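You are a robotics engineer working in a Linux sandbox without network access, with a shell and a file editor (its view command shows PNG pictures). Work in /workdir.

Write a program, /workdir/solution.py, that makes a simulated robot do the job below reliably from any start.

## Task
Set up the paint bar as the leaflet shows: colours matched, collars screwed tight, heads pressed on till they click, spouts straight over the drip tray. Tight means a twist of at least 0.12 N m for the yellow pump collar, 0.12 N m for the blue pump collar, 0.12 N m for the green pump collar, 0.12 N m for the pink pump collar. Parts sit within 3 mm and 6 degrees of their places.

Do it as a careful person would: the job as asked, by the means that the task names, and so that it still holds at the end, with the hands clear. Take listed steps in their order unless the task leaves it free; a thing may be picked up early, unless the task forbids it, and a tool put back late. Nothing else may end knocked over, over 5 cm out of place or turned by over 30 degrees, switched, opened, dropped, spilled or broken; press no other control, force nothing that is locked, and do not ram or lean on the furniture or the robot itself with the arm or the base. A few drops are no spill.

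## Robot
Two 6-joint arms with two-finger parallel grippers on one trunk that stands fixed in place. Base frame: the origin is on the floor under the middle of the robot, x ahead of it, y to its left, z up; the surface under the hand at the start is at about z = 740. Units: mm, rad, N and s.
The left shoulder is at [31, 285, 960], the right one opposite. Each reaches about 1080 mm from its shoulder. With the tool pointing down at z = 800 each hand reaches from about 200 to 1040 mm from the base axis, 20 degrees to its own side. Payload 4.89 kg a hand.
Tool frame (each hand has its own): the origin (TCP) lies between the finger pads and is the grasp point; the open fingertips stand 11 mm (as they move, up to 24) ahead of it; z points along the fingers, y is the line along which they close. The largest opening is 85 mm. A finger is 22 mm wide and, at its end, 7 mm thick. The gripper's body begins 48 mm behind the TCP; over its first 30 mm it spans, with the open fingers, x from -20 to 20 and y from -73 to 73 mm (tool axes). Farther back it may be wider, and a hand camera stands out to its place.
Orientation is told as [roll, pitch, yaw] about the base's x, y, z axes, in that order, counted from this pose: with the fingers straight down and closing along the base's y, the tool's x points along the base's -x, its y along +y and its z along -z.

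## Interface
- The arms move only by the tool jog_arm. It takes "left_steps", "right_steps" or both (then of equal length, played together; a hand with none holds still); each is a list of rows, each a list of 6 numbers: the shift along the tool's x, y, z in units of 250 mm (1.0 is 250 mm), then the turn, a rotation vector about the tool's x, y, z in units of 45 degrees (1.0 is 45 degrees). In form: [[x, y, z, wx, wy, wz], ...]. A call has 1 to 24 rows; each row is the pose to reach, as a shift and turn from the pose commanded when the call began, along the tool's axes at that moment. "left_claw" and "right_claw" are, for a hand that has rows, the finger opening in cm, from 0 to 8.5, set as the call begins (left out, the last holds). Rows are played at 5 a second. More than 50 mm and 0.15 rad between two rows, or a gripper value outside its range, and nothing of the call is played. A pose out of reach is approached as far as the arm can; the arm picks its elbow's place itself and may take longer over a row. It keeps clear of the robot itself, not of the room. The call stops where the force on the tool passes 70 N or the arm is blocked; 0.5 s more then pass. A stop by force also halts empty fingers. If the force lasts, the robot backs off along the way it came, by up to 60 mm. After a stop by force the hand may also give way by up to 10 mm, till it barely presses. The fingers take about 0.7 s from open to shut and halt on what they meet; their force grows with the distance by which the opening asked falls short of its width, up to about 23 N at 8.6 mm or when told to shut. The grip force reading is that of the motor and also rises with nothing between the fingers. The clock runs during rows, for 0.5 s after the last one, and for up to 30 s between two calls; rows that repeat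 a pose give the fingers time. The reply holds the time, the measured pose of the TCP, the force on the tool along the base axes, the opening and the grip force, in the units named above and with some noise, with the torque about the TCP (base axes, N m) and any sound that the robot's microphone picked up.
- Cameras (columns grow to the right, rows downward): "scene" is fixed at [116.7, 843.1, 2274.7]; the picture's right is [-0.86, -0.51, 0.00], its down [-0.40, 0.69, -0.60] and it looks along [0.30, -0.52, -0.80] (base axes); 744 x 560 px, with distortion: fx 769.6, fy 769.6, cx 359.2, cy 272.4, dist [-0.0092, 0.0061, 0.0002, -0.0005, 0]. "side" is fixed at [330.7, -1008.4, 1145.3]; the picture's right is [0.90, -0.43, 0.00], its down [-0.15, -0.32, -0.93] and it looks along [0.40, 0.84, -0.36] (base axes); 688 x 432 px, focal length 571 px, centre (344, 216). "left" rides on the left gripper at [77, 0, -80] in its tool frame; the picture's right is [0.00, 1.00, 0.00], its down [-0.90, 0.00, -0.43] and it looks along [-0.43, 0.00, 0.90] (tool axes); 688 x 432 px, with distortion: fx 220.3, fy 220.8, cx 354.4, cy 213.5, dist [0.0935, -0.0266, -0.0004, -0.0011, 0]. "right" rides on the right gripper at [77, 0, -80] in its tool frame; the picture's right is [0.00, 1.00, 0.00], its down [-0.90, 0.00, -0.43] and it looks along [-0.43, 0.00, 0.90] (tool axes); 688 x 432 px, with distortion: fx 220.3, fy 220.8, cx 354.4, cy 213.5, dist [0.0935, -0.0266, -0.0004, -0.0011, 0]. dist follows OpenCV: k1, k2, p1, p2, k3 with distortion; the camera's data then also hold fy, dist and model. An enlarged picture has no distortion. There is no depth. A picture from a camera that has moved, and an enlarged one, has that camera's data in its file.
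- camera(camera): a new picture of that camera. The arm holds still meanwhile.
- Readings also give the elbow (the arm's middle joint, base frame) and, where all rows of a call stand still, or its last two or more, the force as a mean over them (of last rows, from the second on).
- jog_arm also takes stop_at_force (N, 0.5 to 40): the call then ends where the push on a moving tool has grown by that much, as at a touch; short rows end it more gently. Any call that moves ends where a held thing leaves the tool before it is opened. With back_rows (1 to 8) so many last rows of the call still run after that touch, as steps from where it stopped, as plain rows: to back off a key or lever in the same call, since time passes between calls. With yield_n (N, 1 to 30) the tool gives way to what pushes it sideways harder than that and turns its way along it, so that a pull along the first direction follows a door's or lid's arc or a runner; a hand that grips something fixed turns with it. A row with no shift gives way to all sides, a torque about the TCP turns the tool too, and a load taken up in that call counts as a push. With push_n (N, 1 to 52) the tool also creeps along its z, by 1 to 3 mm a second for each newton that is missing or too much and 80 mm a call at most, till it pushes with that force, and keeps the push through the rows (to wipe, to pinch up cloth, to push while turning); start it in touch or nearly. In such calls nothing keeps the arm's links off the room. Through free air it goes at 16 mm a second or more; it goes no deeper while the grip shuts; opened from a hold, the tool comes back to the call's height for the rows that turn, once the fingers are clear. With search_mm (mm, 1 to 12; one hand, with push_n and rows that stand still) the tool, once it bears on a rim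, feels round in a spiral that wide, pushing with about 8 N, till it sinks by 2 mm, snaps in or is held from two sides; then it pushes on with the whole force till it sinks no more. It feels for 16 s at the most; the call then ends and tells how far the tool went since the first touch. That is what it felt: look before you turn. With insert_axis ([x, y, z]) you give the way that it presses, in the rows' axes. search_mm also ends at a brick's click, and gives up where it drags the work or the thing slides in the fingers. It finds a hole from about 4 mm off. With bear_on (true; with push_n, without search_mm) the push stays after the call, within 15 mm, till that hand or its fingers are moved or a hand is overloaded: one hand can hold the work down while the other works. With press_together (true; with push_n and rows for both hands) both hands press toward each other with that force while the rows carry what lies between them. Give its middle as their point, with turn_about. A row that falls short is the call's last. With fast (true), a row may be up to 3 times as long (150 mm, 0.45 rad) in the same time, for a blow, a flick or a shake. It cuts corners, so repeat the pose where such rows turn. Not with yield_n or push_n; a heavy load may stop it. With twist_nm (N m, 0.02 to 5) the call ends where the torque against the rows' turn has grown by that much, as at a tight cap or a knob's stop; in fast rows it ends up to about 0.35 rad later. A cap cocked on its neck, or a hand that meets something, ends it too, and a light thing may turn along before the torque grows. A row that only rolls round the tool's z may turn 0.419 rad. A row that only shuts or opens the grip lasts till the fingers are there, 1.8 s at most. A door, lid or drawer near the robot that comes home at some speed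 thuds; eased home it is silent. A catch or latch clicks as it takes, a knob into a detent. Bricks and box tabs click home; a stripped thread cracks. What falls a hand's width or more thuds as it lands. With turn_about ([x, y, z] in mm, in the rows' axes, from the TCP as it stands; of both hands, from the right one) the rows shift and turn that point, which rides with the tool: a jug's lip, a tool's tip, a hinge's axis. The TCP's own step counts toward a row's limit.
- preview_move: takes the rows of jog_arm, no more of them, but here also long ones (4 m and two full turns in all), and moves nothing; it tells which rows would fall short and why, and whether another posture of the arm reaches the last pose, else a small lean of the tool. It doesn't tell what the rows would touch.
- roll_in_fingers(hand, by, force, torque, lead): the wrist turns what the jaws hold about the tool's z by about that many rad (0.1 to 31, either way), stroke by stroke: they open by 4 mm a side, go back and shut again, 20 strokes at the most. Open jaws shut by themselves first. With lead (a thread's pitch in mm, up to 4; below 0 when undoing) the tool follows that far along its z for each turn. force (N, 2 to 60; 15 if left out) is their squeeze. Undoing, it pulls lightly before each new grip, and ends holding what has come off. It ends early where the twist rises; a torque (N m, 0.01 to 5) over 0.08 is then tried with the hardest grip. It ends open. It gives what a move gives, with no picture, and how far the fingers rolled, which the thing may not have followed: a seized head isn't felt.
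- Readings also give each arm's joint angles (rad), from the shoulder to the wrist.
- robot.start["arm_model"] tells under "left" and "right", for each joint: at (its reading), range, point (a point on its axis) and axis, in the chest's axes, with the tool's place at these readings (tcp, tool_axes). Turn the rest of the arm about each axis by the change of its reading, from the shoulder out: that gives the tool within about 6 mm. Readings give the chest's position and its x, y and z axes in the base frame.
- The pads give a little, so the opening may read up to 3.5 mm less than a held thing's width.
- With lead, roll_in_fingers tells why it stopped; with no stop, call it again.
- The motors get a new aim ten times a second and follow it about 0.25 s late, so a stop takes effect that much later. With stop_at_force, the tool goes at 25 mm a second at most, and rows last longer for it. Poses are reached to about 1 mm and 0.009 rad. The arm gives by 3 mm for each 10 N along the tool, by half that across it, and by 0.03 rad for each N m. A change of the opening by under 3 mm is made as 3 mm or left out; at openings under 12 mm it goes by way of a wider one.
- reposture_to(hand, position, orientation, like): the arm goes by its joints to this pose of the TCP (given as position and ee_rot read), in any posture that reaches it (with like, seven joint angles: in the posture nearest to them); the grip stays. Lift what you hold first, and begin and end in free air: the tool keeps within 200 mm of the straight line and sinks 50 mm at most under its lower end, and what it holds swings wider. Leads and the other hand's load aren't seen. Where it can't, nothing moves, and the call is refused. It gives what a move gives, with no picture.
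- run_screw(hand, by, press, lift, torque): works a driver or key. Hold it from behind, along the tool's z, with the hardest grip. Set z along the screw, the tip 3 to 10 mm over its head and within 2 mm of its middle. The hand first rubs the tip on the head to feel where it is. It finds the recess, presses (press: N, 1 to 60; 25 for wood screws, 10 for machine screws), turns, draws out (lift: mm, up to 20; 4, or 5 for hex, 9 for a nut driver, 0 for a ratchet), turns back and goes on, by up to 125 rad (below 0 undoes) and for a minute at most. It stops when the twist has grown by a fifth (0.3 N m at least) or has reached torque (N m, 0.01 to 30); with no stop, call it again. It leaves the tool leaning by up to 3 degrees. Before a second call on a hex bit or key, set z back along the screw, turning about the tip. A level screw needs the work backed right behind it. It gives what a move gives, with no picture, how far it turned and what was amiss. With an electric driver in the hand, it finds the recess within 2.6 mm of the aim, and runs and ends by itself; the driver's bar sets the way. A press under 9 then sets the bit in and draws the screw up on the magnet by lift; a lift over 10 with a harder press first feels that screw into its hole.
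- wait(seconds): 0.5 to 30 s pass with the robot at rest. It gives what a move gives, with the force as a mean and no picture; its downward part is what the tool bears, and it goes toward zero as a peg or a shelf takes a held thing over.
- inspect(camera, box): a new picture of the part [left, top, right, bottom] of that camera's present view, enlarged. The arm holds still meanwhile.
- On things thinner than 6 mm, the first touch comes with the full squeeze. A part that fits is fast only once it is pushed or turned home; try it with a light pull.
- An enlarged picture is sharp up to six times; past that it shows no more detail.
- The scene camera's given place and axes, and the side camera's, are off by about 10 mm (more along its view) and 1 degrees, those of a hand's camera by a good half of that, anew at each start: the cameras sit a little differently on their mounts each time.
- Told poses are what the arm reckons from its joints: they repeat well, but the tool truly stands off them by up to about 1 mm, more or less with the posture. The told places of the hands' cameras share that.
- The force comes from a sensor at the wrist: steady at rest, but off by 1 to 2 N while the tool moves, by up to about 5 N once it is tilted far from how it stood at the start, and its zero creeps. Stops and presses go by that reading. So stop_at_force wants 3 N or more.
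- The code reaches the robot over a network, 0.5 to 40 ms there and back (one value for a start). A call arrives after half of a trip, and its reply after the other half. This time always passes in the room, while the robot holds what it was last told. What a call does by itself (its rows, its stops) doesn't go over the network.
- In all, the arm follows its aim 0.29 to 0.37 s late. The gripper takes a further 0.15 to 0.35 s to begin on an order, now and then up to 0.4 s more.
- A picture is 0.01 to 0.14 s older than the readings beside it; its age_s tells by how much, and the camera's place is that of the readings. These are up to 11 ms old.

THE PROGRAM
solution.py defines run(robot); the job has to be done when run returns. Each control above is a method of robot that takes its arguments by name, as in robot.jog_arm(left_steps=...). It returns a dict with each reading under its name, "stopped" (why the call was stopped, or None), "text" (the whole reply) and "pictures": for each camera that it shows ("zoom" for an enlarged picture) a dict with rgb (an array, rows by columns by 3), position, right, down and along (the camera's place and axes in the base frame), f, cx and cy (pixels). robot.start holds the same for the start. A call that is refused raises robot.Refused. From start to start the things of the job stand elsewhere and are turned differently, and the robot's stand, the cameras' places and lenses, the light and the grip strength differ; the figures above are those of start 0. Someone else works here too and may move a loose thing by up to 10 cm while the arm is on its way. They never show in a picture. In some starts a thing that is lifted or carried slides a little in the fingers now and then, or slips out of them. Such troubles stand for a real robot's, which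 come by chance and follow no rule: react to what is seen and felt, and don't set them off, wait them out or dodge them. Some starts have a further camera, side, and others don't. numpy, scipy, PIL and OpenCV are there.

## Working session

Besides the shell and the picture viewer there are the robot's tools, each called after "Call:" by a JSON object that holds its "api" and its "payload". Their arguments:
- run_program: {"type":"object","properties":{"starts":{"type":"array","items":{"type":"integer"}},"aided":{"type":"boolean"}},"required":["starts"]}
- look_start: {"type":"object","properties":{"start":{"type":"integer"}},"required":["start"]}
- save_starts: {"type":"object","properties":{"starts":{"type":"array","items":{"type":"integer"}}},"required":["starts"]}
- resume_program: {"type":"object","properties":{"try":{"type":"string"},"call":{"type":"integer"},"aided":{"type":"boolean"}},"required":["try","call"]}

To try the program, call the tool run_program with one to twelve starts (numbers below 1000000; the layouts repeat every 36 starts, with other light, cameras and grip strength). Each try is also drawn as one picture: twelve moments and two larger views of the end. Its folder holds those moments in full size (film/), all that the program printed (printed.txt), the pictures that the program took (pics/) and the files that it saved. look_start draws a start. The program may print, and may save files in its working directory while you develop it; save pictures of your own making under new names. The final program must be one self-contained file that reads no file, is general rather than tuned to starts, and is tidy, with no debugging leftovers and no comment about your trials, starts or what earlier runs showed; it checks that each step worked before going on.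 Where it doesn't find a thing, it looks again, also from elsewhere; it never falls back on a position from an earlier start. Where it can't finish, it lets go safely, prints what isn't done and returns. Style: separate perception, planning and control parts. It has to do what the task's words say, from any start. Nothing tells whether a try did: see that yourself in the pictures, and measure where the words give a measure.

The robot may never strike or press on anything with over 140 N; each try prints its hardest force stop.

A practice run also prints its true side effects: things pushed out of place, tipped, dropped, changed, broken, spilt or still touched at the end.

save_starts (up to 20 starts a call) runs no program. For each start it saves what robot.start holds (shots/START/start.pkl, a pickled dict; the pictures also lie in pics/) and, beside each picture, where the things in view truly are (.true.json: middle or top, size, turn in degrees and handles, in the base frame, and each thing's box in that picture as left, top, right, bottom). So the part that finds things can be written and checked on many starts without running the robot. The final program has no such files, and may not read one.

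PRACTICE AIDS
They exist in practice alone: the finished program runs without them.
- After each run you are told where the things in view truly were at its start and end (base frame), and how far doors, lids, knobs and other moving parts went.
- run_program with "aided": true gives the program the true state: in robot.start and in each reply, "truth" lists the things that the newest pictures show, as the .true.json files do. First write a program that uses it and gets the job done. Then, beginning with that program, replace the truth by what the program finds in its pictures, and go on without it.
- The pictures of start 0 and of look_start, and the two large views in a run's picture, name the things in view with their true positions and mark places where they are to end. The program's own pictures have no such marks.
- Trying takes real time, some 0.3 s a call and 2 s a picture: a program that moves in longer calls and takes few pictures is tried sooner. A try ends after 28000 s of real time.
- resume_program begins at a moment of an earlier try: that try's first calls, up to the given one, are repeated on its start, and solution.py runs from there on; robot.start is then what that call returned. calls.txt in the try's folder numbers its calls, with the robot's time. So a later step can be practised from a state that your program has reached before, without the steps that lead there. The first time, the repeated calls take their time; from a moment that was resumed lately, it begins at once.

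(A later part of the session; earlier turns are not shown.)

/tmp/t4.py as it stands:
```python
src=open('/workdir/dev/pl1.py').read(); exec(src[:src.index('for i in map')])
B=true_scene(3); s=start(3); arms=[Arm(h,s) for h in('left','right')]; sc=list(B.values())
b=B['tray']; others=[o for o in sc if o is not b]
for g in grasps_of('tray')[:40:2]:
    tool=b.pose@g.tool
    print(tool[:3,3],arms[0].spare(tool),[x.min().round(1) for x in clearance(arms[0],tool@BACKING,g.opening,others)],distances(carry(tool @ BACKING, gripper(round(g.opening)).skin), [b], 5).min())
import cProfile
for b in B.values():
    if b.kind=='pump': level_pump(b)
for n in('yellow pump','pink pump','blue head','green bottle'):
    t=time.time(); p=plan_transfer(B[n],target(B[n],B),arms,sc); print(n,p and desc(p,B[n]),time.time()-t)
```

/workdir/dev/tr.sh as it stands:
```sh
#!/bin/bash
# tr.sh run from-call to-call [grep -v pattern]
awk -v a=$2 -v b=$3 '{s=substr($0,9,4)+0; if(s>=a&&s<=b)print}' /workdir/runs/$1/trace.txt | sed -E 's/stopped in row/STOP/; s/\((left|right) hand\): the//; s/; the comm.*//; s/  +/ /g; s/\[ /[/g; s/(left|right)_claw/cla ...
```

```bash
cd /workdir && W=210 dev/tr.sh 018_start4 205 250 'view|seating'; grep -n "pink head" runs/018_start4/trace.txt | tail -12 | cut -c1-200
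```

```text
 399.3 #205 confirm stand 0.77 q=0.77 [808.6 59.8 739.6]/[-0. 0. -0.1] est-true [-0.4 -0.2 -0.4] true [809.0, 60.0, 758.0] yaw -90.0 tilt 0
 399.3 #205 confirm green pump 0.71 q=0.71 [840.4 20.8 841.2]/[-0.2 -0.8 0.3] est-true [-0.2 -0.3 -1.8] true [841.0, 21.0, 818.0] yaw -116.0 tilt 0
 399.3 #205 relay blue pump <right w6/20 c4.5 place-lean 0 exit [-41.5 -9. 46.4] goal [521.7 52.5 756.5]>
 399.3 #205 pick blue pump <right w6/20 c4.5 place-lean 0 exit [-41.5 -9. 46.4] goal [521.7 52.5 756.5]>
 407.8 #206 > r 20 {claw: 1.9600000000000002} [881.5, -190.0, 925.1] [0.2 -0.2 42.7] F [0.3, 0.2, 0.3] Tz 0.02 gap 20.0 
 410.0 #207 > r 8 {claw: 1.9600000000000002} [891.8, -238.4, 843.8] [0. 0.2 9.9] F [0.3, 0.0, -0.5] Tz 0.03 gap 20.0 
 410.0 #208 confirm blue pump 0.90 q=0.90 [927.1 -232.5 764.9]/[-7.8 91.1 7.6] est-true [-0.6 -0.8 1.5] true [903.0, -236.0, 764.0] yaw 100.0 tilt 90
 411.0 #209 > r 1 [892.9, -238.7, 824.2] [0.2 1.3 9.9] F [0.6, 0.9, -0.1] Tz 0.01 gap 20.0 
 413.4 #210 > r 9 {saf: 6} [892.2, -238.4, 783.1] [0.2 1.4 9.9] F [-0.5, 0.6, 0.5] Tz 0.03 gap 20.0 
 414.6 #211 > r 1 {claw: 0.0} [892.4, -238.8, 783.2] [0. 1.3 9.9] F [-0.3, -0.3, -0.3] Tz 0.03 gap 5.5 
 416.5 #212 > r 6 [849.9, -247.4, 829.6] [0. 1.4 9.9] F [0.5, -0.4, -0.7] Tz 0.02 gap 5.5 
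 416.5 #212 lay_down [521.7 52.5 756.5]/[-23.5 87.8 23.5]
 419.8 #213 > r 18 [503.0, 27.6, 898.3] [-0.4 0.1 28.7] F [-0.1, -0.2, -0.5] Tz 0.02 gap 0.0 heard: thud | STOP 15 held thing left the tool
 419.8 #213 PRINT the right hand was stopped on its way: STOP 15 held thing left the tool
 419.8 #213 recover blue pump
 419.8 #213 withdraw
 421.1 #214 > r 1 {claw: 2.5} [502.8, 27.7, 898.3] [-0.3 0.1 28.8] F [0.3, -0.4, -0.7] Tz 0.02 gap 24.9 
 422.3 #215 > r 3 [502.9, 28.1, 957.9] [-0.3 0.1 28.8] F [-0.6, 0.4, -0.7] Tz 0.01 gap 24.9 
 422.3 #215 look_for blue pump
 424.1 #216 > r 6 {claw: 8.5} [501.0, 45.0, 996.6] [0.1 -15. 0. ] F [0.1, 0.2, -0.5] Tz 0.01 gap 84.7 
 427.5 #218 > r 13 {claw: 8.5} [528.2, 12.2, 996.2] [-0.2 -15.1 80.1] F [0.5, 0.8, 0.7] Tz 0.05 gap 84.7 
 427.5 #219 locate blue pump True q=0.85 [665.5 4.5 756.5]/[95. 49.4 -93.6] est-true [-0.2 -0. -0.2] true [680.0, 25.0, 757.0] yaw 145.0 tilt 90
 427.5 #219 seat blue pump <right w33/41 c13.3 place-lean 35 exit [0. 0. 49.] goal [840.8 98.8 849.5]>
 427.5 #219 pick blue pump <right w33/41 c13.3 place-lean 35 exit [0. 0. 49.] goal [840.8 98.8 849.5]>
 432.7 #220 > r 20 {claw: 4.1} [591.9, -24.6, 871.8] [38.6 12.9 -47.3] F [0.6, -0.4, 0.9] Tz 0.11 gap 41.2 
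 435.7 #221 > r 12 {claw: 4.1} [629.8, -45.6, 798.0] [-0.2 55.8 -125.2] F [1.6, -0.8, 2.1] Tz 0.27 gap 41.2 
 435.7 #222 confirm blue pump 0.91 q=0.91 [665.1 4.3 756.1]/[94.4 48.9 -94.2] est-true [-0.5 -0.3 -0.8] true [680.0, 25.0, 757.0] yaw 145.0 tilt 90
 435.7 #222 confirm tray 0.74 q=0.74 [801.4 273.3 739.8]/[-0. 0. 88.3] est-true [-0.6 -4.7 -0.2] true [802.0, 278.0, 750.0] yaw -3.0 tilt 0
 435.7 #222 PRINT something has moved at the blue pump
 435.7 #222 seat blue pump <right w33/41 c13.7 place-lean 35 exit [0. 0. 49.] goal [840.8 98.8 849.5]>
 435.7 #222 pick blue pump <right w33/41 c13.7 place-lean 35 exit [0. 0. 49.] goal [840.8 98.8 849.5]>
 437.1 #223 > r 2 {claw: 4.1} [630.5, -45.1, 799.0] [0. 55.3 -125.1] F [1.9, -0.8, 1.0] Tz 0.28 gap 41.2 
 437.1 #224 confirm blue pump 0.93 q=0.93 [665.3 4.7 755.9]/[94.4 49. -94.2] est-true [-0.3 0.1 -1.1] true [680.0, 25.0, 757.0] yaw 145.0 tilt 90
 438.1 #225 > r 1 [640.0, -32.1, 786.5] [-0.1 55.3 -125.1] F [1.4, 0.0, 2.4] Tz 0.21 gap 41.2 
 440.5 #226 > r 9 {saf: 6} [658.8, -4.6, 764.0] [0. 55.3 -125.1] F [1.8, -0.3, 1.7] Tz 0.26 gap 41.2 
 441.8 #227 > r 1 {claw: 0.0} [658.8, -4.6, 764.1] [0.1 54.8 -125. ] F [0.7, -0.6, 2.3] Tz 0.19 gap 32.8 
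 443.4 #228 > r 5 [658.6, -4.3, 812.5] [0.1 54.8 -125. ] F [1.2, 0.3, 1.3] Tz 0.15 gap 32.8 
 448.1 #229 > r 20 [829.4, 97.6, 991.9] [3.1 -34.7 -19.3] F [-0.1, -0.6, 0.4] Tz 0.06 gap 32.8 
 449.3 #230 > r 3 [832.7, 100.6, 957.9] [0.3 -34.8 -15.4] F [0.3, -0.2, 1.0] Tz 0.03 gap 32.8 
 449.3 #230 insert blue pump
 449.3 #230 line_up blue pump
 449.3 #231 in_hand blue pump q=0.91 [-0.5 -0.1 6.4]/[0.4 -23.7 -0.1] d [-6.1 -0.2 5.1] est-true [0.7 -0.4 -0.2] true [857.0, 94.0, 923.0] yaw -69.0 tilt 24
 449.3 #231 confirm stand 0.82 q=0.82 [808.8 59.7 739.5]/[0. 0.1 -0.1] est-true [-0.1 -0.3 -0.5] true [809.0, 60.0, 758.0] yaw -90.0 tilt 0
 449.3 #231 PRINT the blue pump has turned too far in the fingers
 449.3 #231 recover blue pump
 449.3 #231 put_aside
 451.0 #232 > r 1 [832.9, 100.5, 959.0] [0.3 -34.8 -15.4] F [0.2, 0.0, 1.1] Tz 0.02 gap 32.8 
 451.0 #232 lay_down [665.3 4.7 755.9]/[94.4 49. -94.2]
 455.7 #233 > r 20 [605.4, -45.6, 968.6] [42.6 64.2 -85.3] F [2.2, -0.2, 2.1] Tz 0.31 gap 32.8 
 458.1 #234 > r 9 [562.8, -71.0, 852.4] [1.1 78.8 -124.4] F [1.4, 0.7, 2.1] Tz 0.21 gap 32.8 the right forearm leant on something, up to 146 N | hardest press of base, trunk or arm so far: 98 N | stops so far: 
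 458.1 #234 PRINT the right hand was stopped on its way: STOP 9 arm was blocked (forearm on something outside)
 458.1 #234 set_down
 459.2 #235 > r 2 {saf: 3.5} [563.3, -71.8, 853.7] [3.2 79. -122.5] F [2.2, -0.4, 2.0] Tz 0.37 gap 32.8 the right forearm leant on something, up to 74 N | hardest press of base, trunk or arm so far: 98 N | stop
 459.2 #235 let_go
 460.9 #236 > r 1 {claw: 4.1} [563.4, -71.8, 853.7] [3.5 79. -122.2] F [2.2, -0.6, 2.4] Tz 0.38 gap 41.5 the right forearm leant on something, up to 32 N | heard: thud | hardest press of base, trunk or arm so f
 462.1 #237 > r 3 [529.6, -119.6, 864.2] [3.5 78.9 -122.3] F [3.7, 0.1, 2.9] Tz 0.49 gap 41.5 the right forearm leant on something, up to 27 N | hardest press of base, trunk or arm so far: 98 N | stops so far: 
 462.1 #237 look_for blue pump
 466.9 #238 > r 20 {claw: 8.5} [538.9, -70.1, 1041.8] [19. -13.5 -30.7] F [0.8, -0.1, 0.4] Tz 0.04 gap 85.3 hardest press of base, trunk or arm so far: 98 N | stops so far: 2
 468.6 #239 > r 5 {claw: 8.5} [541.1, -58.0, 1083.3] [0.1 -15. 0. ] F [0.5, -0.7, 0.7] Tz 0.04 gap 85.3 hardest press of base, trunk or arm so far: 98 N | stops so far: 2
 471.9 #241 > r 13 {claw: 8.5} [567.8, -90.4, 1083.3] [0. -15.2 80.1] F [0.4, 0.5, 0.8] Tz 0.05 gap 85.3 hardest press of base, trunk or arm so far: 98 N | stops so far: 2
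 471.9 #242 locate blue pump True q=0.78 [511.2 -148.2 756.4]/[-53.9 77.9 53.8] est-true [-0.6 0.4 -0.6] true [503.0, -172.0, 757.0] yaw 159.0 tilt 90
 471.9 #242 seat blue pump <right w33/50 c6.1 place-lean 35 exit [0. 0. 49.] goal [841.1 98.6 849.5]>
 471.9 #242 pick blue pump <right w33/50 c6.1 place-lean 35 exit [0. 0. 49.] goal [841.1 98.6 849.5]>
 475.6 #243 > r 12 {claw: 5.0} [532.3, -91.6, 798.8] [0.1 55. 69.1] F [0.8, 0.9, -0.6] Tz -0.04 gap 50.5 hardest press of base, trunk or arm so far: 98 N | stops so far: 2
 475.6 #244 confirm blue pump 0.91 q=0.91 [512. -148.1 755.9]/[-53.7 78. 53.6] est-true [0.1 0.6 -1.1] true [503.0, -172.0, 757.0] yaw 159.0 tilt 90
 476.5 #245 > r 1 [528.0, -106.6, 786.8] [0.1 55. 69.2] F [0.9, 0.5, -0.7] Tz -0.05 gap 50.5 hardest press of base, trunk or arm so far: 98 N | stops so far: 2
 479.0 #246 > r 9 {saf: 6} [516.4, -137.3, 764.5] [0.1 55. 69.1] F [1.0, 0.6, -1.0] Tz -0.06 gap 50.5 hardest press of base, trunk or arm so far: 98 N | stops so far: 2
 480.4 #247 > r 1 {claw: 0.0} [516.3, -137.2, 764.6] [0.1 55.1 69.2] F [0.7, 1.3, -1.1] Tz 0.0 gap 32.5 hardest press of base, trunk or arm so far: 98 N | stops so far: 2
 482.0 #248 > r 5 [516.2, -137.1, 812.9] [0.2 55.4 69.3] F [1.6, 1.2, -1.8] Tz -0.12 gap 32.5 hardest press of base, trunk or arm so far: 98 N | stops so far: 2
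 486.7 #249 > r 20 [822.7, 90.0, 955.2] [-2.2 -33.8 16.9] F [0.0, -0.9, 1.5] Tz 0.1 gap 32.5 hardest press of base, trunk or arm so far: 98 N | stops so far: 2
 487.5 #250 > r 1 [833.5, 96.2, 957.8] [0.3 -34.8 14.9] F [1.2, -0.7, 0.9] Tz 0.11 gap 32.5 hardest press of base, trunk or arm so far: 98 N | stops so far: 2
 487.5 #250 insert blue pump
 487.5 #250 line_up blue pump
716: 860.2 #444 look_for pink head
721: 866.0 #448  locate pink head True q=0.77 [ 995.4 -140.1  740.1]/[  -0.    -0.  -175.2] est-true [-0.  -0.1  0.4] true [972.0, -142.0, 750.0] yaw -85.0 tilt 0
722: 866.0 #448  seating pink head False [ 176.  -119.6    0.     4.8]
723: 866.0 #448 seat pink head <right w24/42 c3.4 place-lean 30 exit [ 0.  0. 49.] goal [840.4 -57.8 860.5]>
724: 866.0 #448  pick pink head <right w24/42 c3.4 place-lean 30 exit [ 0.  0. 49.] goal [840.4 -57.8 860.5]>
727: 869.9 #450   confirm pink head 0.77 q=0.77 [ 994.7 -140.2  740.1]/[  -0.    -0.  -175.3] est-true [-0.8 -0.2  0.3] true [972.0, -142.0, 750.0] yaw -85.0 tilt 0
733: 879.0 #455  insert pink head
734: 879.0 #455   line_up pink head
736: 879.0 #456    in_hand pink head q=0.70 [-0.4 -0.   0.2]/[ 0.  -0.   0.1] d [-0.4 -0.   0.2] est-true [-0.7 -0.6 -0.3] true [818.0, -57.0, 907.0] yaw -90.0 tilt 1
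749: 900.0 #464  confirm pink head 0.66 q=0.58 [843.2 -58.2 859.9]/[  1.5   0.2 179.2] est-true [ 1.8  0.1 -2.5] true [818.0, -58.0, 873.0] yaw -90.0 tilt 2
750: 900.0 #464  seating pink head True [ 3.  -1.2  1.   0.8]
758: 902.4 #466  confirm pink head 0.66 q=0.56 [842.3 -58.4 860. ]/[  -1.2   -0.1 -179.8] est-true [ 0.9 -0.5 -2.4] true [818.0, -58.0, 873.0] yaw -90.0 tilt 2
```

```bash
cd /workdir && W=230 dev/tr.sh 018_start4 455 470 'view' | sed 's/| hardest.*//; s/hardest.*//'; grep -h "confirm .* head" runs/018_*/trace.txt | grep "true \[.*, 8[67][0-9]" | awk '{print $(NF-4), $(NF-2), $NF}' | sort | uniq -c
```

```text
 879.0 #455 > r 8 [832.4, -57.8, 925.4] [0.4 -29.7 -0.4] F [1.4, -0.7, 0.4] Tz 0.07 gap 24.1 
 879.0 #455 insert pink head
 879.0 #455 line_up pink head
 879.0 #456 in_hand pink head q=0.70 [-0.4 -0. 0.2]/[0. -0. 0.1] d [-0.4 -0. 0.2] est-true [-0.7 -0.6 -0.3] true [818.0, -57.0, 907.0] yaw -90.0 tilt 1
 879.0 #456 confirm stand 0.78 q=0.78 [808.7 59.7 739.5]/[0.1 0.2 0.1] est-true [-0.3 -0.3 -0.5] true [809.0, 60.0, 758.0] yaw -90.0 tilt 0
 879.0 #456 confirm pink pump 0.75 q=0.75 [841.2 -57.4 842.3]/[0.1 0.2 0.1] est-true [0.1 -0.4 -0.7] true [841.0, -57.0, 818.0] yaw -84.0 tilt 0
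 883.4 #457 > r 1 [833.0, -56.9, 925.4] [0.4 -29.6 -0.3] F [1.6, -0.7, 1.0] Tz 0.07 gap 24.1 
 885.1 #458 > r 5 {saf: 6} [833.0, -57.3, 904.2] [0.1 -30.1 -0.2] F [0.9, -0.4, 1.0] Tz 0.07 gap 24.1 
 886.4 #459 > r 7 {saf: 4.5} [833.3, -57.1, 900.9] [0.1 -30. -0.2] F [0.4, -0.1, 0.8] Tz 0.03 gap 24.1 
 895.5 #460 > r 3 {push_n: 9, search_mm: 3.0} [834.8, -59.0, 891.3] [-0.3 -29.9 0.1] F [0.3, 0.0, 0.0] Tz 0.05 gap 24.1 the right tool went since the first touch: [2.0, -1.4, -5.3] | heard: snap 
 897.5 #461 > r 6 {saf: 13.5} [836.0, -58.1, 891.2] [0. -30.6 0. ] F [-0.6, -0.4, 2.5] Tz 0.12 gap 24.1 
 897.5 #461 let_go
 898.8 #462 > r 1 {claw: 3.6} [835.3, -58.8, 890.1] [-0.1 -30.1 0.1] F [0.6, -0.2, 1.1] Tz 0.05 gap 36.0 
 900.0 #463 > r 3 [805.4, -58.3, 942.2] [-0.1 -30.2 0.1] F [0.4, -0.3, 0.3] Tz 0.04 gap 36.0 
 900.0 #464 confirm stand 0.65 q=0.66 [807.8 59.2 740. ]/[0.1 0.2 0. ] est-true [-1.2 -0.8 -0. ] true [809.0, 60.0, 758.0] yaw -90.0 tilt 0
 900.0 #464 confirm pink head 0.66 q=0.58 [843.2 -58.2 859.9]/[1.5 0.2 179.2] est-true [1.8 0.1 -2.5] true [818.0, -58.0, 873.0] yaw -90.0 tilt 2
 900.0 #464 seating pink head True [3. -1.2 1. 0.8]
 900.0 #464 inspect
 902.4 #465 > r 6 {claw: 8.5} [775.9, 59.2, 1109.2] [-0.2 -14.8 0. ] F [0.4, 0.4, -0.1] Tz 0.01 gap 85.3 
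 902.4 #466 confirm stand 0.65 q=0.65 [808.3 59.9 740. ]/[0.1 0.1 -0.2] est-true [-0.6 -0.1 0. ] true [809.0, 60.0, 758.0] yaw -90.0 tilt 0
 902.4 #466 confirm yellow head 0.73 q=0.55 [841.3 176.7 861.4]/[1.6 -1. 179.9] est-true [1. -0.3 -0. ] true [817.0, 177.0, 872.0] yaw -90.0 tilt 0
 902.4 #466 confirm blue head 0.65 q=0.50 [841.3 98.8 861.2]/[0.1 -0.8 179.9] est-true [0.9 -0.2 -0.5] true [817.0, 99.0, 872.0] yaw -90.0 tilt 1
 902.4 #466 confirm green head 0.63 q=0.49 [840.7 20.5 862.6]/[-0.9 -0.7 179.7] est-true [-0.9 -0.5 0.5] true [818.0, 21.0, 872.0] yaw -90.0 tilt 0
 902.4 #466 confirm pink head 0.66 q=0.56 [842.3 -58.4 860. ]/[-1.2 -0.1 -179.8] est-true [0.9 -0.5 -2.4] true [818.0, -58.0, 873.0] yaw -90.0 tilt 2
 902.4 #466 return_holder
 902.4 #466 slide_holder <right w48/68 c0.0 place-lean 0 exit [67.9 -768.5 -0.4] goal [951. -305.4 739.8]>
 902.4 #466 pick holder <right w48/68 c0.0 place-lean 0 exit [67.9 -768.5 -0.4] goal [951. -305.4 739.8]>
 907.4 #467 > r 12 {claw: 6.8} [953.3, -301.0, 881.5] [0.3 0.1 45. ] F [-0.4, 0.3, -0.8] Tz 0.05 gap 68.4 
 907.4 #468 confirm holder 0.89 q=0.89 [954.8 -299.3 739.8]/[0.1 0.2 -44.9] est-true [5.9 5.6 -0.2] true [949.0, -305.0, 780.0] yaw -135.0 tilt 0
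 909.2 #469 > r 1 [954.3, -300.1, 860.7] [0.3 0.1 45. ] F [-0.7, 0.9, 0.0] Tz 0.05 gap 68.4 
 911.4 #470 > r 8 {saf: 6} [954.5, -300.0, 821.2] [0.4 0.2 45. ] F [-0.3, 0.7, -0.6] Tz 0.04 gap 68.4 
      3 872.0] -89.0 0
      1 872.0] -89.0 1
     29 872.0] -90.0 0
     12 872.0] -90.0 1
      2 872.0] -90.0 2
      2 873.0] -90.0 2
```

```bash
cd /workdir; ls runs/018_start4; W=230 dev/tr.sh 018_start25 0 999 'view|seating' | grep -n -i "tray" | head -60
```

```text
calls.txt
film
film.png
log.pkl
pics
printed.txt
solution.py
trace.txt
30: 42.1 # 25 locate tray True q=0.89 [790.5 326.8 740. ]/[-0. -0. 91.] est-true [0.5 -0.2 0. ] true [790.0, 327.0, 750.0] yaw 1.0 tilt 0
70: 96.8 # 50 confirm tray 0.00 q=0.16 [790.5 326.8 740. ]/[-0. -0. 91.] est-true [-1.5 21.8 0. ] true [792.0, 305.0, 750.0] yaw 8.0 tilt 0
71: 96.8 # 50 locate tray True q=0.83 [776.5 303.4 740. ]/[0. 0. 97.7] est-true [-15.5 -1.6 0. ] true [792.0, 305.0, 750.0] yaw 8.0 tilt 0
462: 679.5 #343 seat tray <left w2/24 c4.0 place-lean 0 exit [0. 0. 49.] goal [773.5 109.3 748.7]>
463: 679.5 #343 pick tray <left w2/24 c4.0 place-lean 0 exit [0. 0. 49.] goal [773.5 109.3 748.7]>
466: 687.9 #346 confirm tray 0.79 q=0.79 [779. 303.7 740.1]/[-0. 0. 97.6] est-true [-13. -2.3 0.1] true [792.0, 306.0, 750.0] yaw 8.0 tilt 0
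467: 687.9 #346 locate tray True q=0.94 [793.3 305.9 740.2]/[-0. 0. 97.7] est-true [1.3 -0.1 0.2] true [792.0, 306.0, 750.0] yaw 8.0 tilt 0
468: 687.9 #346 PRINT something has moved at the tray
469: 687.9 #346 seat tray <left w2/24 c4.0 place-lean 0 exit [0. 0. 49.] goal [773.5 109.3 748.7]>
470: 687.9 #346 pick tray <left w2/24 c4.0 place-lean 0 exit [0. 0. 49.] goal [773.5 109.3 748.7]>
472: 689.4 #348 confirm tray 0.94 q=0.94 [793.2 306.2 740.3]/[-0. 0. 97.8] est-true [1.2 0.2 0.3] true [792.0, 306.0, 750.0] yaw 8.0 tilt 0
473: 689.4 #348 locate tray False q=0.94 [793.2 306.2 740.3]/[-0. 0. 97.8] est-true [1.2 0.2 0.3] true [792.0, 306.0, 750.0] yaw 8.0 tilt 0
475: 693.0 #350 confirm tray 0.88 q=0.88 [790.4 305.9 740.4]/[-0. 0. 97.9] est-true [-1.6 -0.1 0.4] true [792.0, 306.0, 750.0] yaw 8.0 tilt 0
476: 693.0 #350 locate tray False q=0.89 [790.4 305.9 740.4]/[-0. 0. 97.9] est-true [-1.6 -0.1 0.4] true [792.0, 306.0, 750.0] yaw 8.0 tilt 0
483: 705.8 #356 insert tray
484: 705.8 #356 line_up tray
488: 709.2 #359 PRINT the tray met something on its way down
489: 709.2 #359 recover tray
500: 720.3 #366 look_for tray
503: 725.7 #370 locate tray True q=0.93 [479.6 180.4 739.7]/[-0.1 0.9 90.1] est-true [0.7 0.5 -0.3] true [479.0, 180.0, 750.0] yaw 0.0 tilt 0
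504: 725.7 #370 seat tray <left w2/24 c4.0 place-lean 0 exit [0. 0. 49.] goal [773. 109.6 748.5]>
505: 725.7 #370 pick tray <left w2/24 c4.0 place-lean 0 exit [0. 0. 49.] goal [773. 109.6 748.5]>
507: 727.9 #372 confirm tray 0.94 q=0.94 [480.5 180.7 739.8]/[-0.1 0.9 90.2] est-true [1.6 0.8 -0.2] true [479.0, 180.0, 750.0] yaw 0.0 tilt 0
508: 727.9 #372 locate tray False q=0.94 [480.5 180.7 739.8]/[-0.1 0.9 90.2] est-true [1.6 0.8 -0.2] true [479.0, 180.0, 750.0] yaw 0.0 tilt 0
510: 731.6 #374 confirm tray 0.90 q=0.90 [480.5 180.4 739.9]/[-0.1 0.9 90.1] est-true [1.6 0.5 -0.1] true [479.0, 180.0, 750.0] yaw 0.0 tilt 0
511: 731.6 #374 locate tray False q=0.92 [480.5 180.4 739.9]/[-0.1 0.9 90.1] est-true [1.6 0.5 -0.1] true [479.0, 180.0, 750.0] yaw 0.0 tilt 0
517: 742.9 #379 insert tray
518: 742.9 #379 line_up tray
525: 761.7 #385 line_up tray
532: 777.8 #391 line_up tray
540: 796.2 #398 PRINT the tray does not go in
541: 796.2 #398 recover tray
552: 806.8 #405 look_for tray
555: 812.4 #409 locate tray True q=0.96 [477.8 180.8 739.7]/[-0. -0. 59.6] est-true [-0.2 -0.2 -0.3] true [478.0, 181.0, 750.0] yaw -30.0 tilt 0
556: 812.4 #409 seat tray <left w2/24 c3.9 place-lean 0 exit [0. 0. 49.] goal [773.8 110.3 749.4]>
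557: 812.4 #409 pick tray <left w2/24 c3.9 place-lean 0 exit [0. 0. 49.] goal [773.8 110.3 749.4]>
560: 818.8 #412 confirm tray 0.94 q=0.94 [477.5 180.6 739.7]/[-0. -0. 59.8] est-true [-0.5 -0.4 -0.3] true [478.0, 181.0, 750.0] yaw -30.0 tilt 0
561: 818.8 #412 locate tray False q=0.94 [477.5 180.6 739.7]/[-0. -0. 59.8] est-true [-0.5 -0.4 -0.3] true [478.0, 181.0, 750.0] yaw -30.0 tilt 0
563: 822.6 #414 confirm tray 0.90 q=0.90 [478.1 181.1 739.9]/[-0. -0. 59.5] est-true [0.1 0.1 -0.1] true [478.0, 181.0, 750.0] yaw -30.0 tilt 0
564: 822.6 #414 locate tray False q=0.91 [478.1 181.1 739.9]/[-0. -0. 59.5] est-true [0.1 0.1 -0.1] true [478.0, 181.0, 750.0] yaw -30.0 tilt 0
570: 833.5 #419 insert tray
571: 833.5 #419 line_up tray
581: 844.4 #427 confirm tray 0.94 q=0.94 [772.6 110.4 749.7]/[0. -0.1 -0.1] est-true [-0.4 0.4 0.7] true [773.0, 110.0, 759.0] yaw -90.0 tilt 0
```

```bash
cd /workdir && W=230 dev/tr.sh 018_start25 350 428 'view|seating|locate|look_for' | sed 's/| hardest.*//; s/hardest.*//' | cut -c1-200
```

```text
 693.0 #350 confirm tray 0.88 q=0.88 [790.4 305.9 740.4]/[-0. 0. 97.9] est-true [-1.6 -0.1 0.4] true [792.0, 306.0, 750.0] yaw 8.0 tilt 0
 694.3 #351 > l 1 [789.9, 328.2, 813.3] [0.1 0. 7.9] F [0.4, 0.5, -0.1] Tz 0.01 gap 24.8 
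 696.8 #352 > l 9 {saf: 6} [790.0, 329.1, 773.2] [0.1 0. 7.9] F [0.1, 0.5, -0.1] Tz 0.03 gap 24.8 
 698.2 #353 > l 1 {claw: 0.0} [790.0, 329.2, 773.2] [0.1 0. 7.9] F [-0.1, 0.3, 0.8] Tz 0.03 gap 2.7 
 699.9 #354 > l 5 [790.3, 328.4, 822.1] [0.2 0. 7.9] F [0.4, 0.5, -2.0] Tz -0.01 gap 2.7 
 704.7 #355 > l 20 [750.5, 109.2, 879.4] [-0.2 0.1 89.8] F [0.7, 0.6, -0.8] Tz 0.02 gap 2.7 
 705.8 #356 > l 2 [751.1, 109.3, 820.2] [0. 0.1 89.7] F [0.5, 0.8, -0.9] Tz 0.03 gap 2.7 
 705.8 #356 insert tray
 705.8 #356 line_up tray
 705.8 #357 confirm stand 0.68 q=0.68 [809.1 109.5 739.7]/[-0. 0.1 -0.1] est-true [0.1 -0.4 -0.3] true [809.0, 110.0, 758.0] yaw -90.0 tilt 0
 707.1 #358 > l 1 [751.0, 109.5, 820.0] [0.1 0.1 89.7] F [0.6, 0.9, -1.0] Tz 0.03 gap 2.7 
 709.2 #359 > l 6 {saf: 6} [750.1, 109.9, 795.5] [0. 0.1 89.7] F [1.9, 0.9, 0.9] Tz 0.03 gap 3.1 STOP 6 force
 709.2 #359 PRINT the tray met something on its way down
 709.2 #359 recover tray
 709.2 #359 put_aside
 710.1 #360 > l 1 [750.1, 110.0, 819.3] [0.1 0.1 89.7] F [0.2, 0.3, -1.9] Tz -0.01 gap 3.1 
 710.1 #360 lay_down [480. 180. 740.]/[0. 0. 90.]
 714.7 #361 > l 19 [480.0, 200.5, 823.5] [0.2 0.1 0.4] F [-0.1, 1.0, -1.4] Tz 0.02 gap 3.1 
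 715.9 #363 > l 2 [479.5, 201.8, 792.6] [0.2 0.1 0.4] F [0.6, 0.8, -1.5] Tz 0.02 gap 3.1 
 715.9 #363 set_down
 717.6 #364 > l 7 {saf: 3.5} [479.8, 201.8, 779.6] [0.1 0.1 0.4] F [0.1, -0.1, -0.5] Tz 0.03 gap 2.7 STOP 6 force
 717.6 #364 let_go
 719.0 #365 > l 1 {claw: 1.05} [479.7, 201.8, 779.7] [0.1 0.1 0.4] F [0.5, -0.2, -0.7] Tz 0.02 gap 10.9 
 720.3 #366 > l 3 [479.4, 201.7, 839.2] [0.1 0.1 0.4] F [0.4, 0.2, -1.1] Tz -0.01 gap 10.9 
 722.0 #367 > l 5 {claw: 8.5} [446.4, 180.0, 986.6] [-0.2 -15. -0.1] F [0.8, 0.5, -0.4] Tz -0.03 gap 85.3 
 725.7 #369 > l 14 {claw: 8.5} [474.1, 212.2, 985.8] [0.2 -14.9 -80.3] F [-0.6, -0.6, -0.3] Tz 0.03 gap 85.3 
 725.7 #370 seat tray <left w2/24 c4.0 place-lean 0 exit [0. 0. 49.] goal [773. 109.6 748.5]>
 725.7 #370 pick tray <left w2/24 c4.0 place-lean 0 exit [0. 0. 49.] goal [773. 109.6 748.5]>
 727.9 #371 > l 4 {claw: 8.5} [479.2, 155.0, 940.1] [0.2 0.2 -89.8] F [0.4, 0.7, -0.1] Tz 0.01 gap 85.3 
 727.9 #372 confirm tray 0.94 q=0.94 [480.5 180.7 739.8]/[-0.1 0.9 90.2] est-true [1.6 0.8 -0.2] true [479.0, 180.0, 750.0] yaw 0.0 tilt 0
 731.6 #373 > l 13 {claw: 2.45} [481.9, 158.8, 832.8] [-0.7 0.5 0.2] F [0.9, 0.6, -0.1] Tz 0.02 gap 24.8 
 731.6 #374 confirm tray 0.90 q=0.90 [480.5 180.4 739.9]/[-0.1 0.9 90.1] est-true [1.6 0.5 -0.1] true [479.0, 180.0, 750.0] yaw 0.0 tilt 0
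 732.8 #375 > l 1 [481.3, 158.9, 812.9] [-0.7 0.6 0.1] F [0.6, 0.3, 0.0] Tz 0.0 gap 24.8 
 735.1 #376 > l 8 {saf: 6} [481.4, 158.8, 772.9] [-0.7 0.5 0.1] F [0.5, 0.4, 0.0] Tz 0.02 gap 24.8 
 736.6 #377 > l 1 {claw: 0.0} [481.3, 158.8, 772.9] [-0.6 0.6 0.1] F [0.3, 0.4, -0.1] Tz 0.04 gap 2.7 
 738.4 #378 > l 5 [481.1, 158.6, 822.3] [-0.7 0.5 0.1] F [0.6, 0.0, -1.9] Tz -0.01 gap 2.7 
 742.9 #379 > l 19 [750.5, 109.9, 820.4] [-0.1 0. -90.1] F [0.6, 0.7, -1.1] Tz 0.01 gap 2.7 
 742.9 #379 insert tray
 742.9 #379 line_up tray
 742.9 #380 confirm stand 0.76 q=0.76 [809.8 110.4 740.1]/[-0.1 0.1 -0.1] est-true [0.8 0.4 0.1] true [809.0, 110.0, 758.0] yaw -90.0 tilt 0
 744.0 #381 > l 1 [751.5, 110.4, 819.3] [-0.1 0.1 -90.1] F [0.6, 0.8, -1.4] Tz 0.01 gap 2.7 
 746.0 #382 > l 6 {saf: 6} [750.9, 110.0, 793.2] [-0.1 0.4 -90.2] F [1.1, -0.2, 0.7] Tz 0.0 gap 2.7 
 747.0 #383 > l 5 {saf: 4.5} [750.8, 110.1, 792.8] [0. 0.2 -90.2] F [0.6, 0.5, 1.3] Tz 0.0 gap 2.7 STOP 3 force
 760.6 #384 > l 3 {push_n: 9, search_mm: 3.0} [749.1, 109.4, 788.2] [0.5 -1. -90.1] F [1.3, -1.6, 0.1] Tz 0.01 gap 3.1 the left tool went since the first touch: [-1.5, -1.0, -4.2] | STOP 3 (left hand)
 761.7 #385 > l 2 [748.9, 109.2, 819.4] [0.4 -1. -90.2] F [0.6, 0.2, -2.0] Tz -0.01 gap 2.7 
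 761.7 #385 line_up tray
 761.7 #386 confirm stand 0.76 q=0.76 [809.8 110.2 740.6]/[-0. 0.1 -0.2] est-true [0.8 0.2 0.6] true [809.0, 110.0, 758.0] yaw -90.0 tilt 0
 762.9 #387 > l 1 [751.0, 110.0, 820.3] [0.1 -0.1 -90.2] F [0.9, 0.0, -2.3] Tz 0.0 gap 2.7 
 764.8 #388 > l 6 {saf: 6} [750.8, 109.7, 793.0] [0.1 0.1 -90.1] F [0.9, 0.4, -1.1] Tz 0.0 gap 2.7 
 765.9 #389 > l 5 {saf: 4.5} [750.8, 109.7, 791.8] [0.1 0.2 -90.2] F [0.3, 0.7, -0.2] Tz 0.0 gap 2.7 STOP 3 force
 776.6 #390 > l 3 {push_n: 9, search_mm: 4.5} [752.7, 109.5, 787.8] [-0.2 -1.9 -90.3] F [0.4, 0.6, -0.1] Tz 0.09 gap 3.1 the left tool went since the first touch: [2.0, -0.4, -4.1] | STOP 3 (left hand
 777.8 #391 > l 2 [753.0, 109.6, 820.2] [-0.2 -1.9 -90.4] F [0.4, 0.3, -2.3] Tz -0.04 gap 2.7 
 777.8 #391 line_up tray
 777.8 #392 confirm stand 0.78 q=0.78 [809.9 110.2 740.6]/[-0.1 0.1 -0.2] est-true [0.9 0.2 0.6] true [809.0, 110.0, 758.0] yaw -90.0 tilt 0
 778.9 #393 > l 1 [751.7, 109.8, 819.6] [0.1 -0.1 -90.4] F [0.2, -0.3, -1.6] Tz 0.0 gap 2.7 
 780.8 #394 > l 6 {saf: 6} [751.9, 110.1, 792.9] [0.1 -0.1 -90.4] F [0.5, 0.7, -1.0] Tz 0.02 gap 2.7 
 782.0 #395 > l 5 {saf: 4.5} [751.9, 110.1, 791.3] [0.1 -0.2 -90.3] F [0.3, 0.3, 0.3] Tz 0.01 gap 2.7 STOP 3 force
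 793.8 #396 > l 3 {push_n: 9, search_mm: 6.0} [750.1, 106.1, 787.3] [0.1 0.5 -90.5] F [1.4, 0.8, -0.4] Tz 0.16 gap 3.1 the left tool went since the first touch: [-1.7, -3.7, -3.9] | STOP 3 (left hand)
 795.1 #397 > l 4 {saf: 9} [750.3, 106.1, 787.3] [0.2 0.5 -90.3] F [1.0, 0.8, -0.1] Tz 0.08 gap 3.1 STOP 4 force
 796.2 #398 > l 2 [750.2, 106.0, 819.9] [0.1 0.5 -90.8] F [0.8, 0.3, -1.7] Tz -0.02 gap 2.7 
 796.2 #398 PRINT the tray does not go in
 796.2 #398 recover tray
 796.2 #398 put_aside
 797.1 #399 > l 1 [750.3, 106.1, 819.9] [0.1 0.5 -90.8] F [0.6, 0.0, -1.9] Tz -0.02 gap 2.7 
 797.1 #399 lay_down [480. 180. 740.]/[0. 0. 60.]
 801.1 #400 > l 16 [469.1, 161.0, 824.0] [-0.1 0.1 -30.3] F [0.3, 0.4, -1.6] Tz 0.01 gap 2.7 
 802.3 #402 > l 2 [469.1, 160.9, 793.5] [-0.1 0.1 -30.3] F [-0.1, 0.9, -1.2] Tz 0.01 gap 2.7 
 802.3 #402 set_down
 804.2 #403 > l 8 {saf: 3.5} [469.1, 160.8, 778.3] [-0.1 0.2 -30.3] F [0.0, 0.6, 0.1] Tz 0.04 gap 2.7 STOP 7 force
 804.2 #403 let_go
 805.5 #404 > l 1 {claw: 1.05} [469.1, 160.8, 778.3] [-0.1 0.2 -30.3] F [0.1, 0.7, -0.3] Tz 0.02 gap 10.9 
 806.8 #405 > l 3 [469.0, 160.6, 837.8] [-0.1 0.2 -30.3] F [0.0, 0.5, -0.5] Tz -0.02 gap 10.9 
 808.8 #406 > l 6 {claw: 8.5} [447.4, 180.1, 985.5] [0.1 -15. 0.3] F [0.0, 0.4, -0.9] Tz -0.04 gap 84.7 
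 812.4 #408 > l 14 {claw: 8.5} [473.6, 212.3, 985.2] [-0.2 -14.9 -79.8] F [-0.5, 1.4, -0.8] Tz 0.01 gap 84.7 
 812.4 #409 seat tray <left w2/24 c3.9 place-lean 0 exit [0. 0. 49.] goal [773.8 110.3 749.4]>
 812.4 #409 pick tray <left w2/24 c3.9 place-lean 0 exit [0. 0. 49.] goal [773.8 110.3 749.4]>
 817.8 #410 > l 20 {claw: 8.5} [489.6, 202.6, 941.4] [-0.2 0.2 56.3] F [0.6, 1.0, -0.9] Tz 0.02 gap 84.7 
 818.8 #411 > l 1 {claw: 8.5} [490.7, 203.1, 939.7] [-0.2 0.2 59.7] F [1.0, 0.8, -0.2] Tz 0.02 gap 84.7 
 818.8 #412 confirm tray 0.94 q=0.94 [477.5 180.6 739.7]/[-0. -0. 59.8] est-true [-0.5 -0.4 -0.3] true [478.0, 181.0, 750.0] yaw -30.0 tilt 0
 822.6 #413 > l 14 {claw: 2.45} [465.9, 161.3, 832.6] [-0.1 0. -30. ] F [0.6, 0.5, -0.3] Tz 0.01 gap 24.5 
 822.6 #414 confirm tray 0.90 q=0.90 [478.1 181.1 739.9]/[-0. -0. 59.5] est-true [0.1 0.1 -0.1] true [478.0, 181.0, 750.0] yaw -30.0 tilt 0
 823.8 #415 > l 1 [466.1, 161.4, 812.9] [0.1 -0.1 -30.3] F [0.7, 0.4, -0.9] Tz 0.02 gap 24.5 
 826.3 #416 > l 9 {saf: 6} [466.4, 161.1, 772.8] [0.2 -0.1 -30.2] F [0.7, 0.5, -0.5] Tz 0.03 gap 24.5 
 827.9 #417 > l 1 {claw: 0.0} [466.4, 161.1, 772.8] [0.2 -0.1 -30.2] F [0.2, 0.7, -0.6] Tz 0.01 gap 2.7 
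 829.6 #418 > l 5 [466.3, 161.1, 821.3] [0.1 -0.1 -30.2] F [0.9, 0.5, -2.3] Tz -0.01 gap 2.7 
 833.5 #419 > l 16 [751.7, 110.0, 820.1] [-0.1 -0.1 -90.1] F [0.6, 0.5, -1.3] Tz 0.01 gap 2.7 
 833.5 #419 insert tray
 833.5 #419 line_up tray
 833.5 #420 confirm stand 0.75 q=0.75 [809.9 110.4 740. ]/[-0.1 0.1 -0.1] est-true [0.9 0.4 0. ] true [809.0, 110.0, 758.0] yaw -90.0 tilt 0
 834.6 #421 > l 1 [751.6, 110.1, 819.9] [-0.2 0. -90.1] F [0.6, 0.9, -1.0] Tz 0.02 gap 2.7 
 836.6 #422 > l 6 {saf: 6} [751.3, 110.0, 792.7] [-0.2 0. -90.1] F [0.7, 0.9, -1.6] Tz 0.01 gap 2.7 
 838.4 #423 > l 5 {saf: 4.5} [751.2, 110.2, 781.9] [-0.1 -0.1 -90.1] F [0.2, 1.1, 0.8] Tz 0.03 gap 2.7 STOP 5 force
 838.4 #423 let_go
 839.8 #424 > l 1 {claw: 1.05} [751.1, 110.3, 781.9] [-0.1 -0.1 -90.1] F [0.5, 0.6, -0.3] Tz 0.01 gap 10.9 
 841.1 #425 > l 3 [751.0, 110.0, 841.7] [-0.1 -0.1 -90.1] F [0.6, 0.4, -1.3] Tz -0.01 gap 10.9 
 844.4 #426 > l 13 {claw: 8.5} [798.7, 111.2, 939.9] [0. -0.1 -0.3] F [0.7, 0.5, -0.7] Tz -0.01 gap 85.3 
 844.4 #427 confirm stand 0.81 q=0.81 [809.3 110.5 740.1]/[-0.1 0. -0.1] est-true [0.3 0.5 0.1] true [809.0, 110.0, 758.0] yaw -90.0 tilt 0
 844.4 #427 confirm tray 0.94 q=0.94 [772.6 110.4 749.7]/[0. -0.1 -0.1] est-true [-0.4 0.4 0.7] true [773.0, 110.0, 759.0] yaw -90.0 tilt 0
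 844.4 #427 seat green head <left w24/42 c0.6 place-lean 0 exit [0. 0. 49.] goal [841.2 71.5 861.7]>
 844.4 #427 pick green head <left w24/42 c0.6 place-lean 0 exit [0. 0. 49.] goal [841.2 71.5 861.7]>
 848.4 #428 > l 15 {claw: 4.2} [671.3, 62.0, 827.0] [0. -0.1 -95.1] F [0.7, 0.2, -0.1] Tz 0.01 gap 42.5 
```

```bash
cd /workdir && cat dev/t4.py; cat dev/common.py | head -40
```

```text
exec(open('/workdir/dev/lib.py').read())
CEN={'bottle':(0,0,49.5),'pump':(0,0,-25),'head':(23.5,0,10.2),'tray':(0,0,10)}
def tr_of(l,name):
    col,kind=(name.split()+[None])[:2] if ' ' in name else ('',name)
    for t in l['truth']:
        if col in t['name'] and {'pump':'collar'}.get(kind,kind) in t['name']: return t
kind=sys.argv[1]
runs=sorted(os.path.basename(os.path.dirname(p)) for p in glob.glob('/workdir/runs/*/log.pkl') if int(os.path.basename(os.path.dirname(p))[:3])>=int(sys.argv[2]))
R=[]
for run in runs:
    G=Log(run); prev=None
    for i,l in enumerate(G.L):
        if not l['load'] or kind not in l['load'][0]: prev=None; continue
        name,held=l['load']
        if prev==name: continue
        prev=name
        if l['gap']<15 or l['gap']>60: continue
        v=G.view(i); sc=G.scene(i); b=sc.by[name]; t=tr_of(l,name)
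        new=sc.in_hand(b,v,held); c=np.array(CEN[kind],float)
        P0,P1=v.tool@held,v.tool@new
        ray=unit(P0[:3,3]-v.pose[:3,3]); yy=v.tool[:3,1]; A=np.array([np.cross(yy,ray),yy,ray])
        e0,e1=(A@(carry(P,c)[0]-t['centre']) for P in (P0,P1))
        lean=np.degrees(np.arctan2(-held[0,2],-held[2,2]))
        q=agreement([b.at(P1)],[v],sc.known)
        ye=lambda P:(np.degrees(np.arctan2(P[1,0],P[0,0]))+90-t['yaw']+180)%360-180
        R.append(np.r_[lean,e0,e1]); print(run[:12],l['n'],name[:6],'yaw %.0f %.0f tilt %.0f/%d'%(ye(P0),ye(P1),angle_between(P1[:3,2],UP),t['tilt']),'lean %4.0f'%lean,'kin',e0.round(1),'fit',e1.round(1),'q %.2f z%.1f'%(q,v.zoom))
R=np.array(R); print('median',np.median(R,0),'\nmad',np.median(np.abs(R-np.median(R,0)),0)*1.48)
import pickle, json, glob, numpy as np, cv2
def truth(i):
    th={}
    for f in glob.glob(f'/workdir/shots/{i}/pics/*.true.json'):
        for t in json.load(open(f))['things']: th[t['name']]=t
    return th
def start(i): return pickle.load(open(f'/workdir/shots/{i}/start.pkl','rb'))
def montage(ims,cols,scale=1.0):
    ims=[cv2.resize(i,None,fx=scale,fy=scale,interpolation=cv2.INTER_AREA) if scale!=1 else i for i in ims]
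    h=max(i.shape[0] for i in ims); w=max(i.shape[1] for i in ims)
    rows=(len(ims)+cols-1)//cols
    out=np.zeros((rows*h,cols*w,3),np.uint8)
    for k,i in enumerate(ims):
        if i.ndim==2: i=np.dstack([i]*3)
        out[k//cols*h:k//cols*h+i.shape[0],k%cols*w:k%cols*w+i.shape[1]]=i
    return out
def save(name,rgb): cv2.imwrite('/workdir/view/'+name,np.ascontiguousarray(rgb[...,::-1]) if rgb.ndim==3 else rgb)
```

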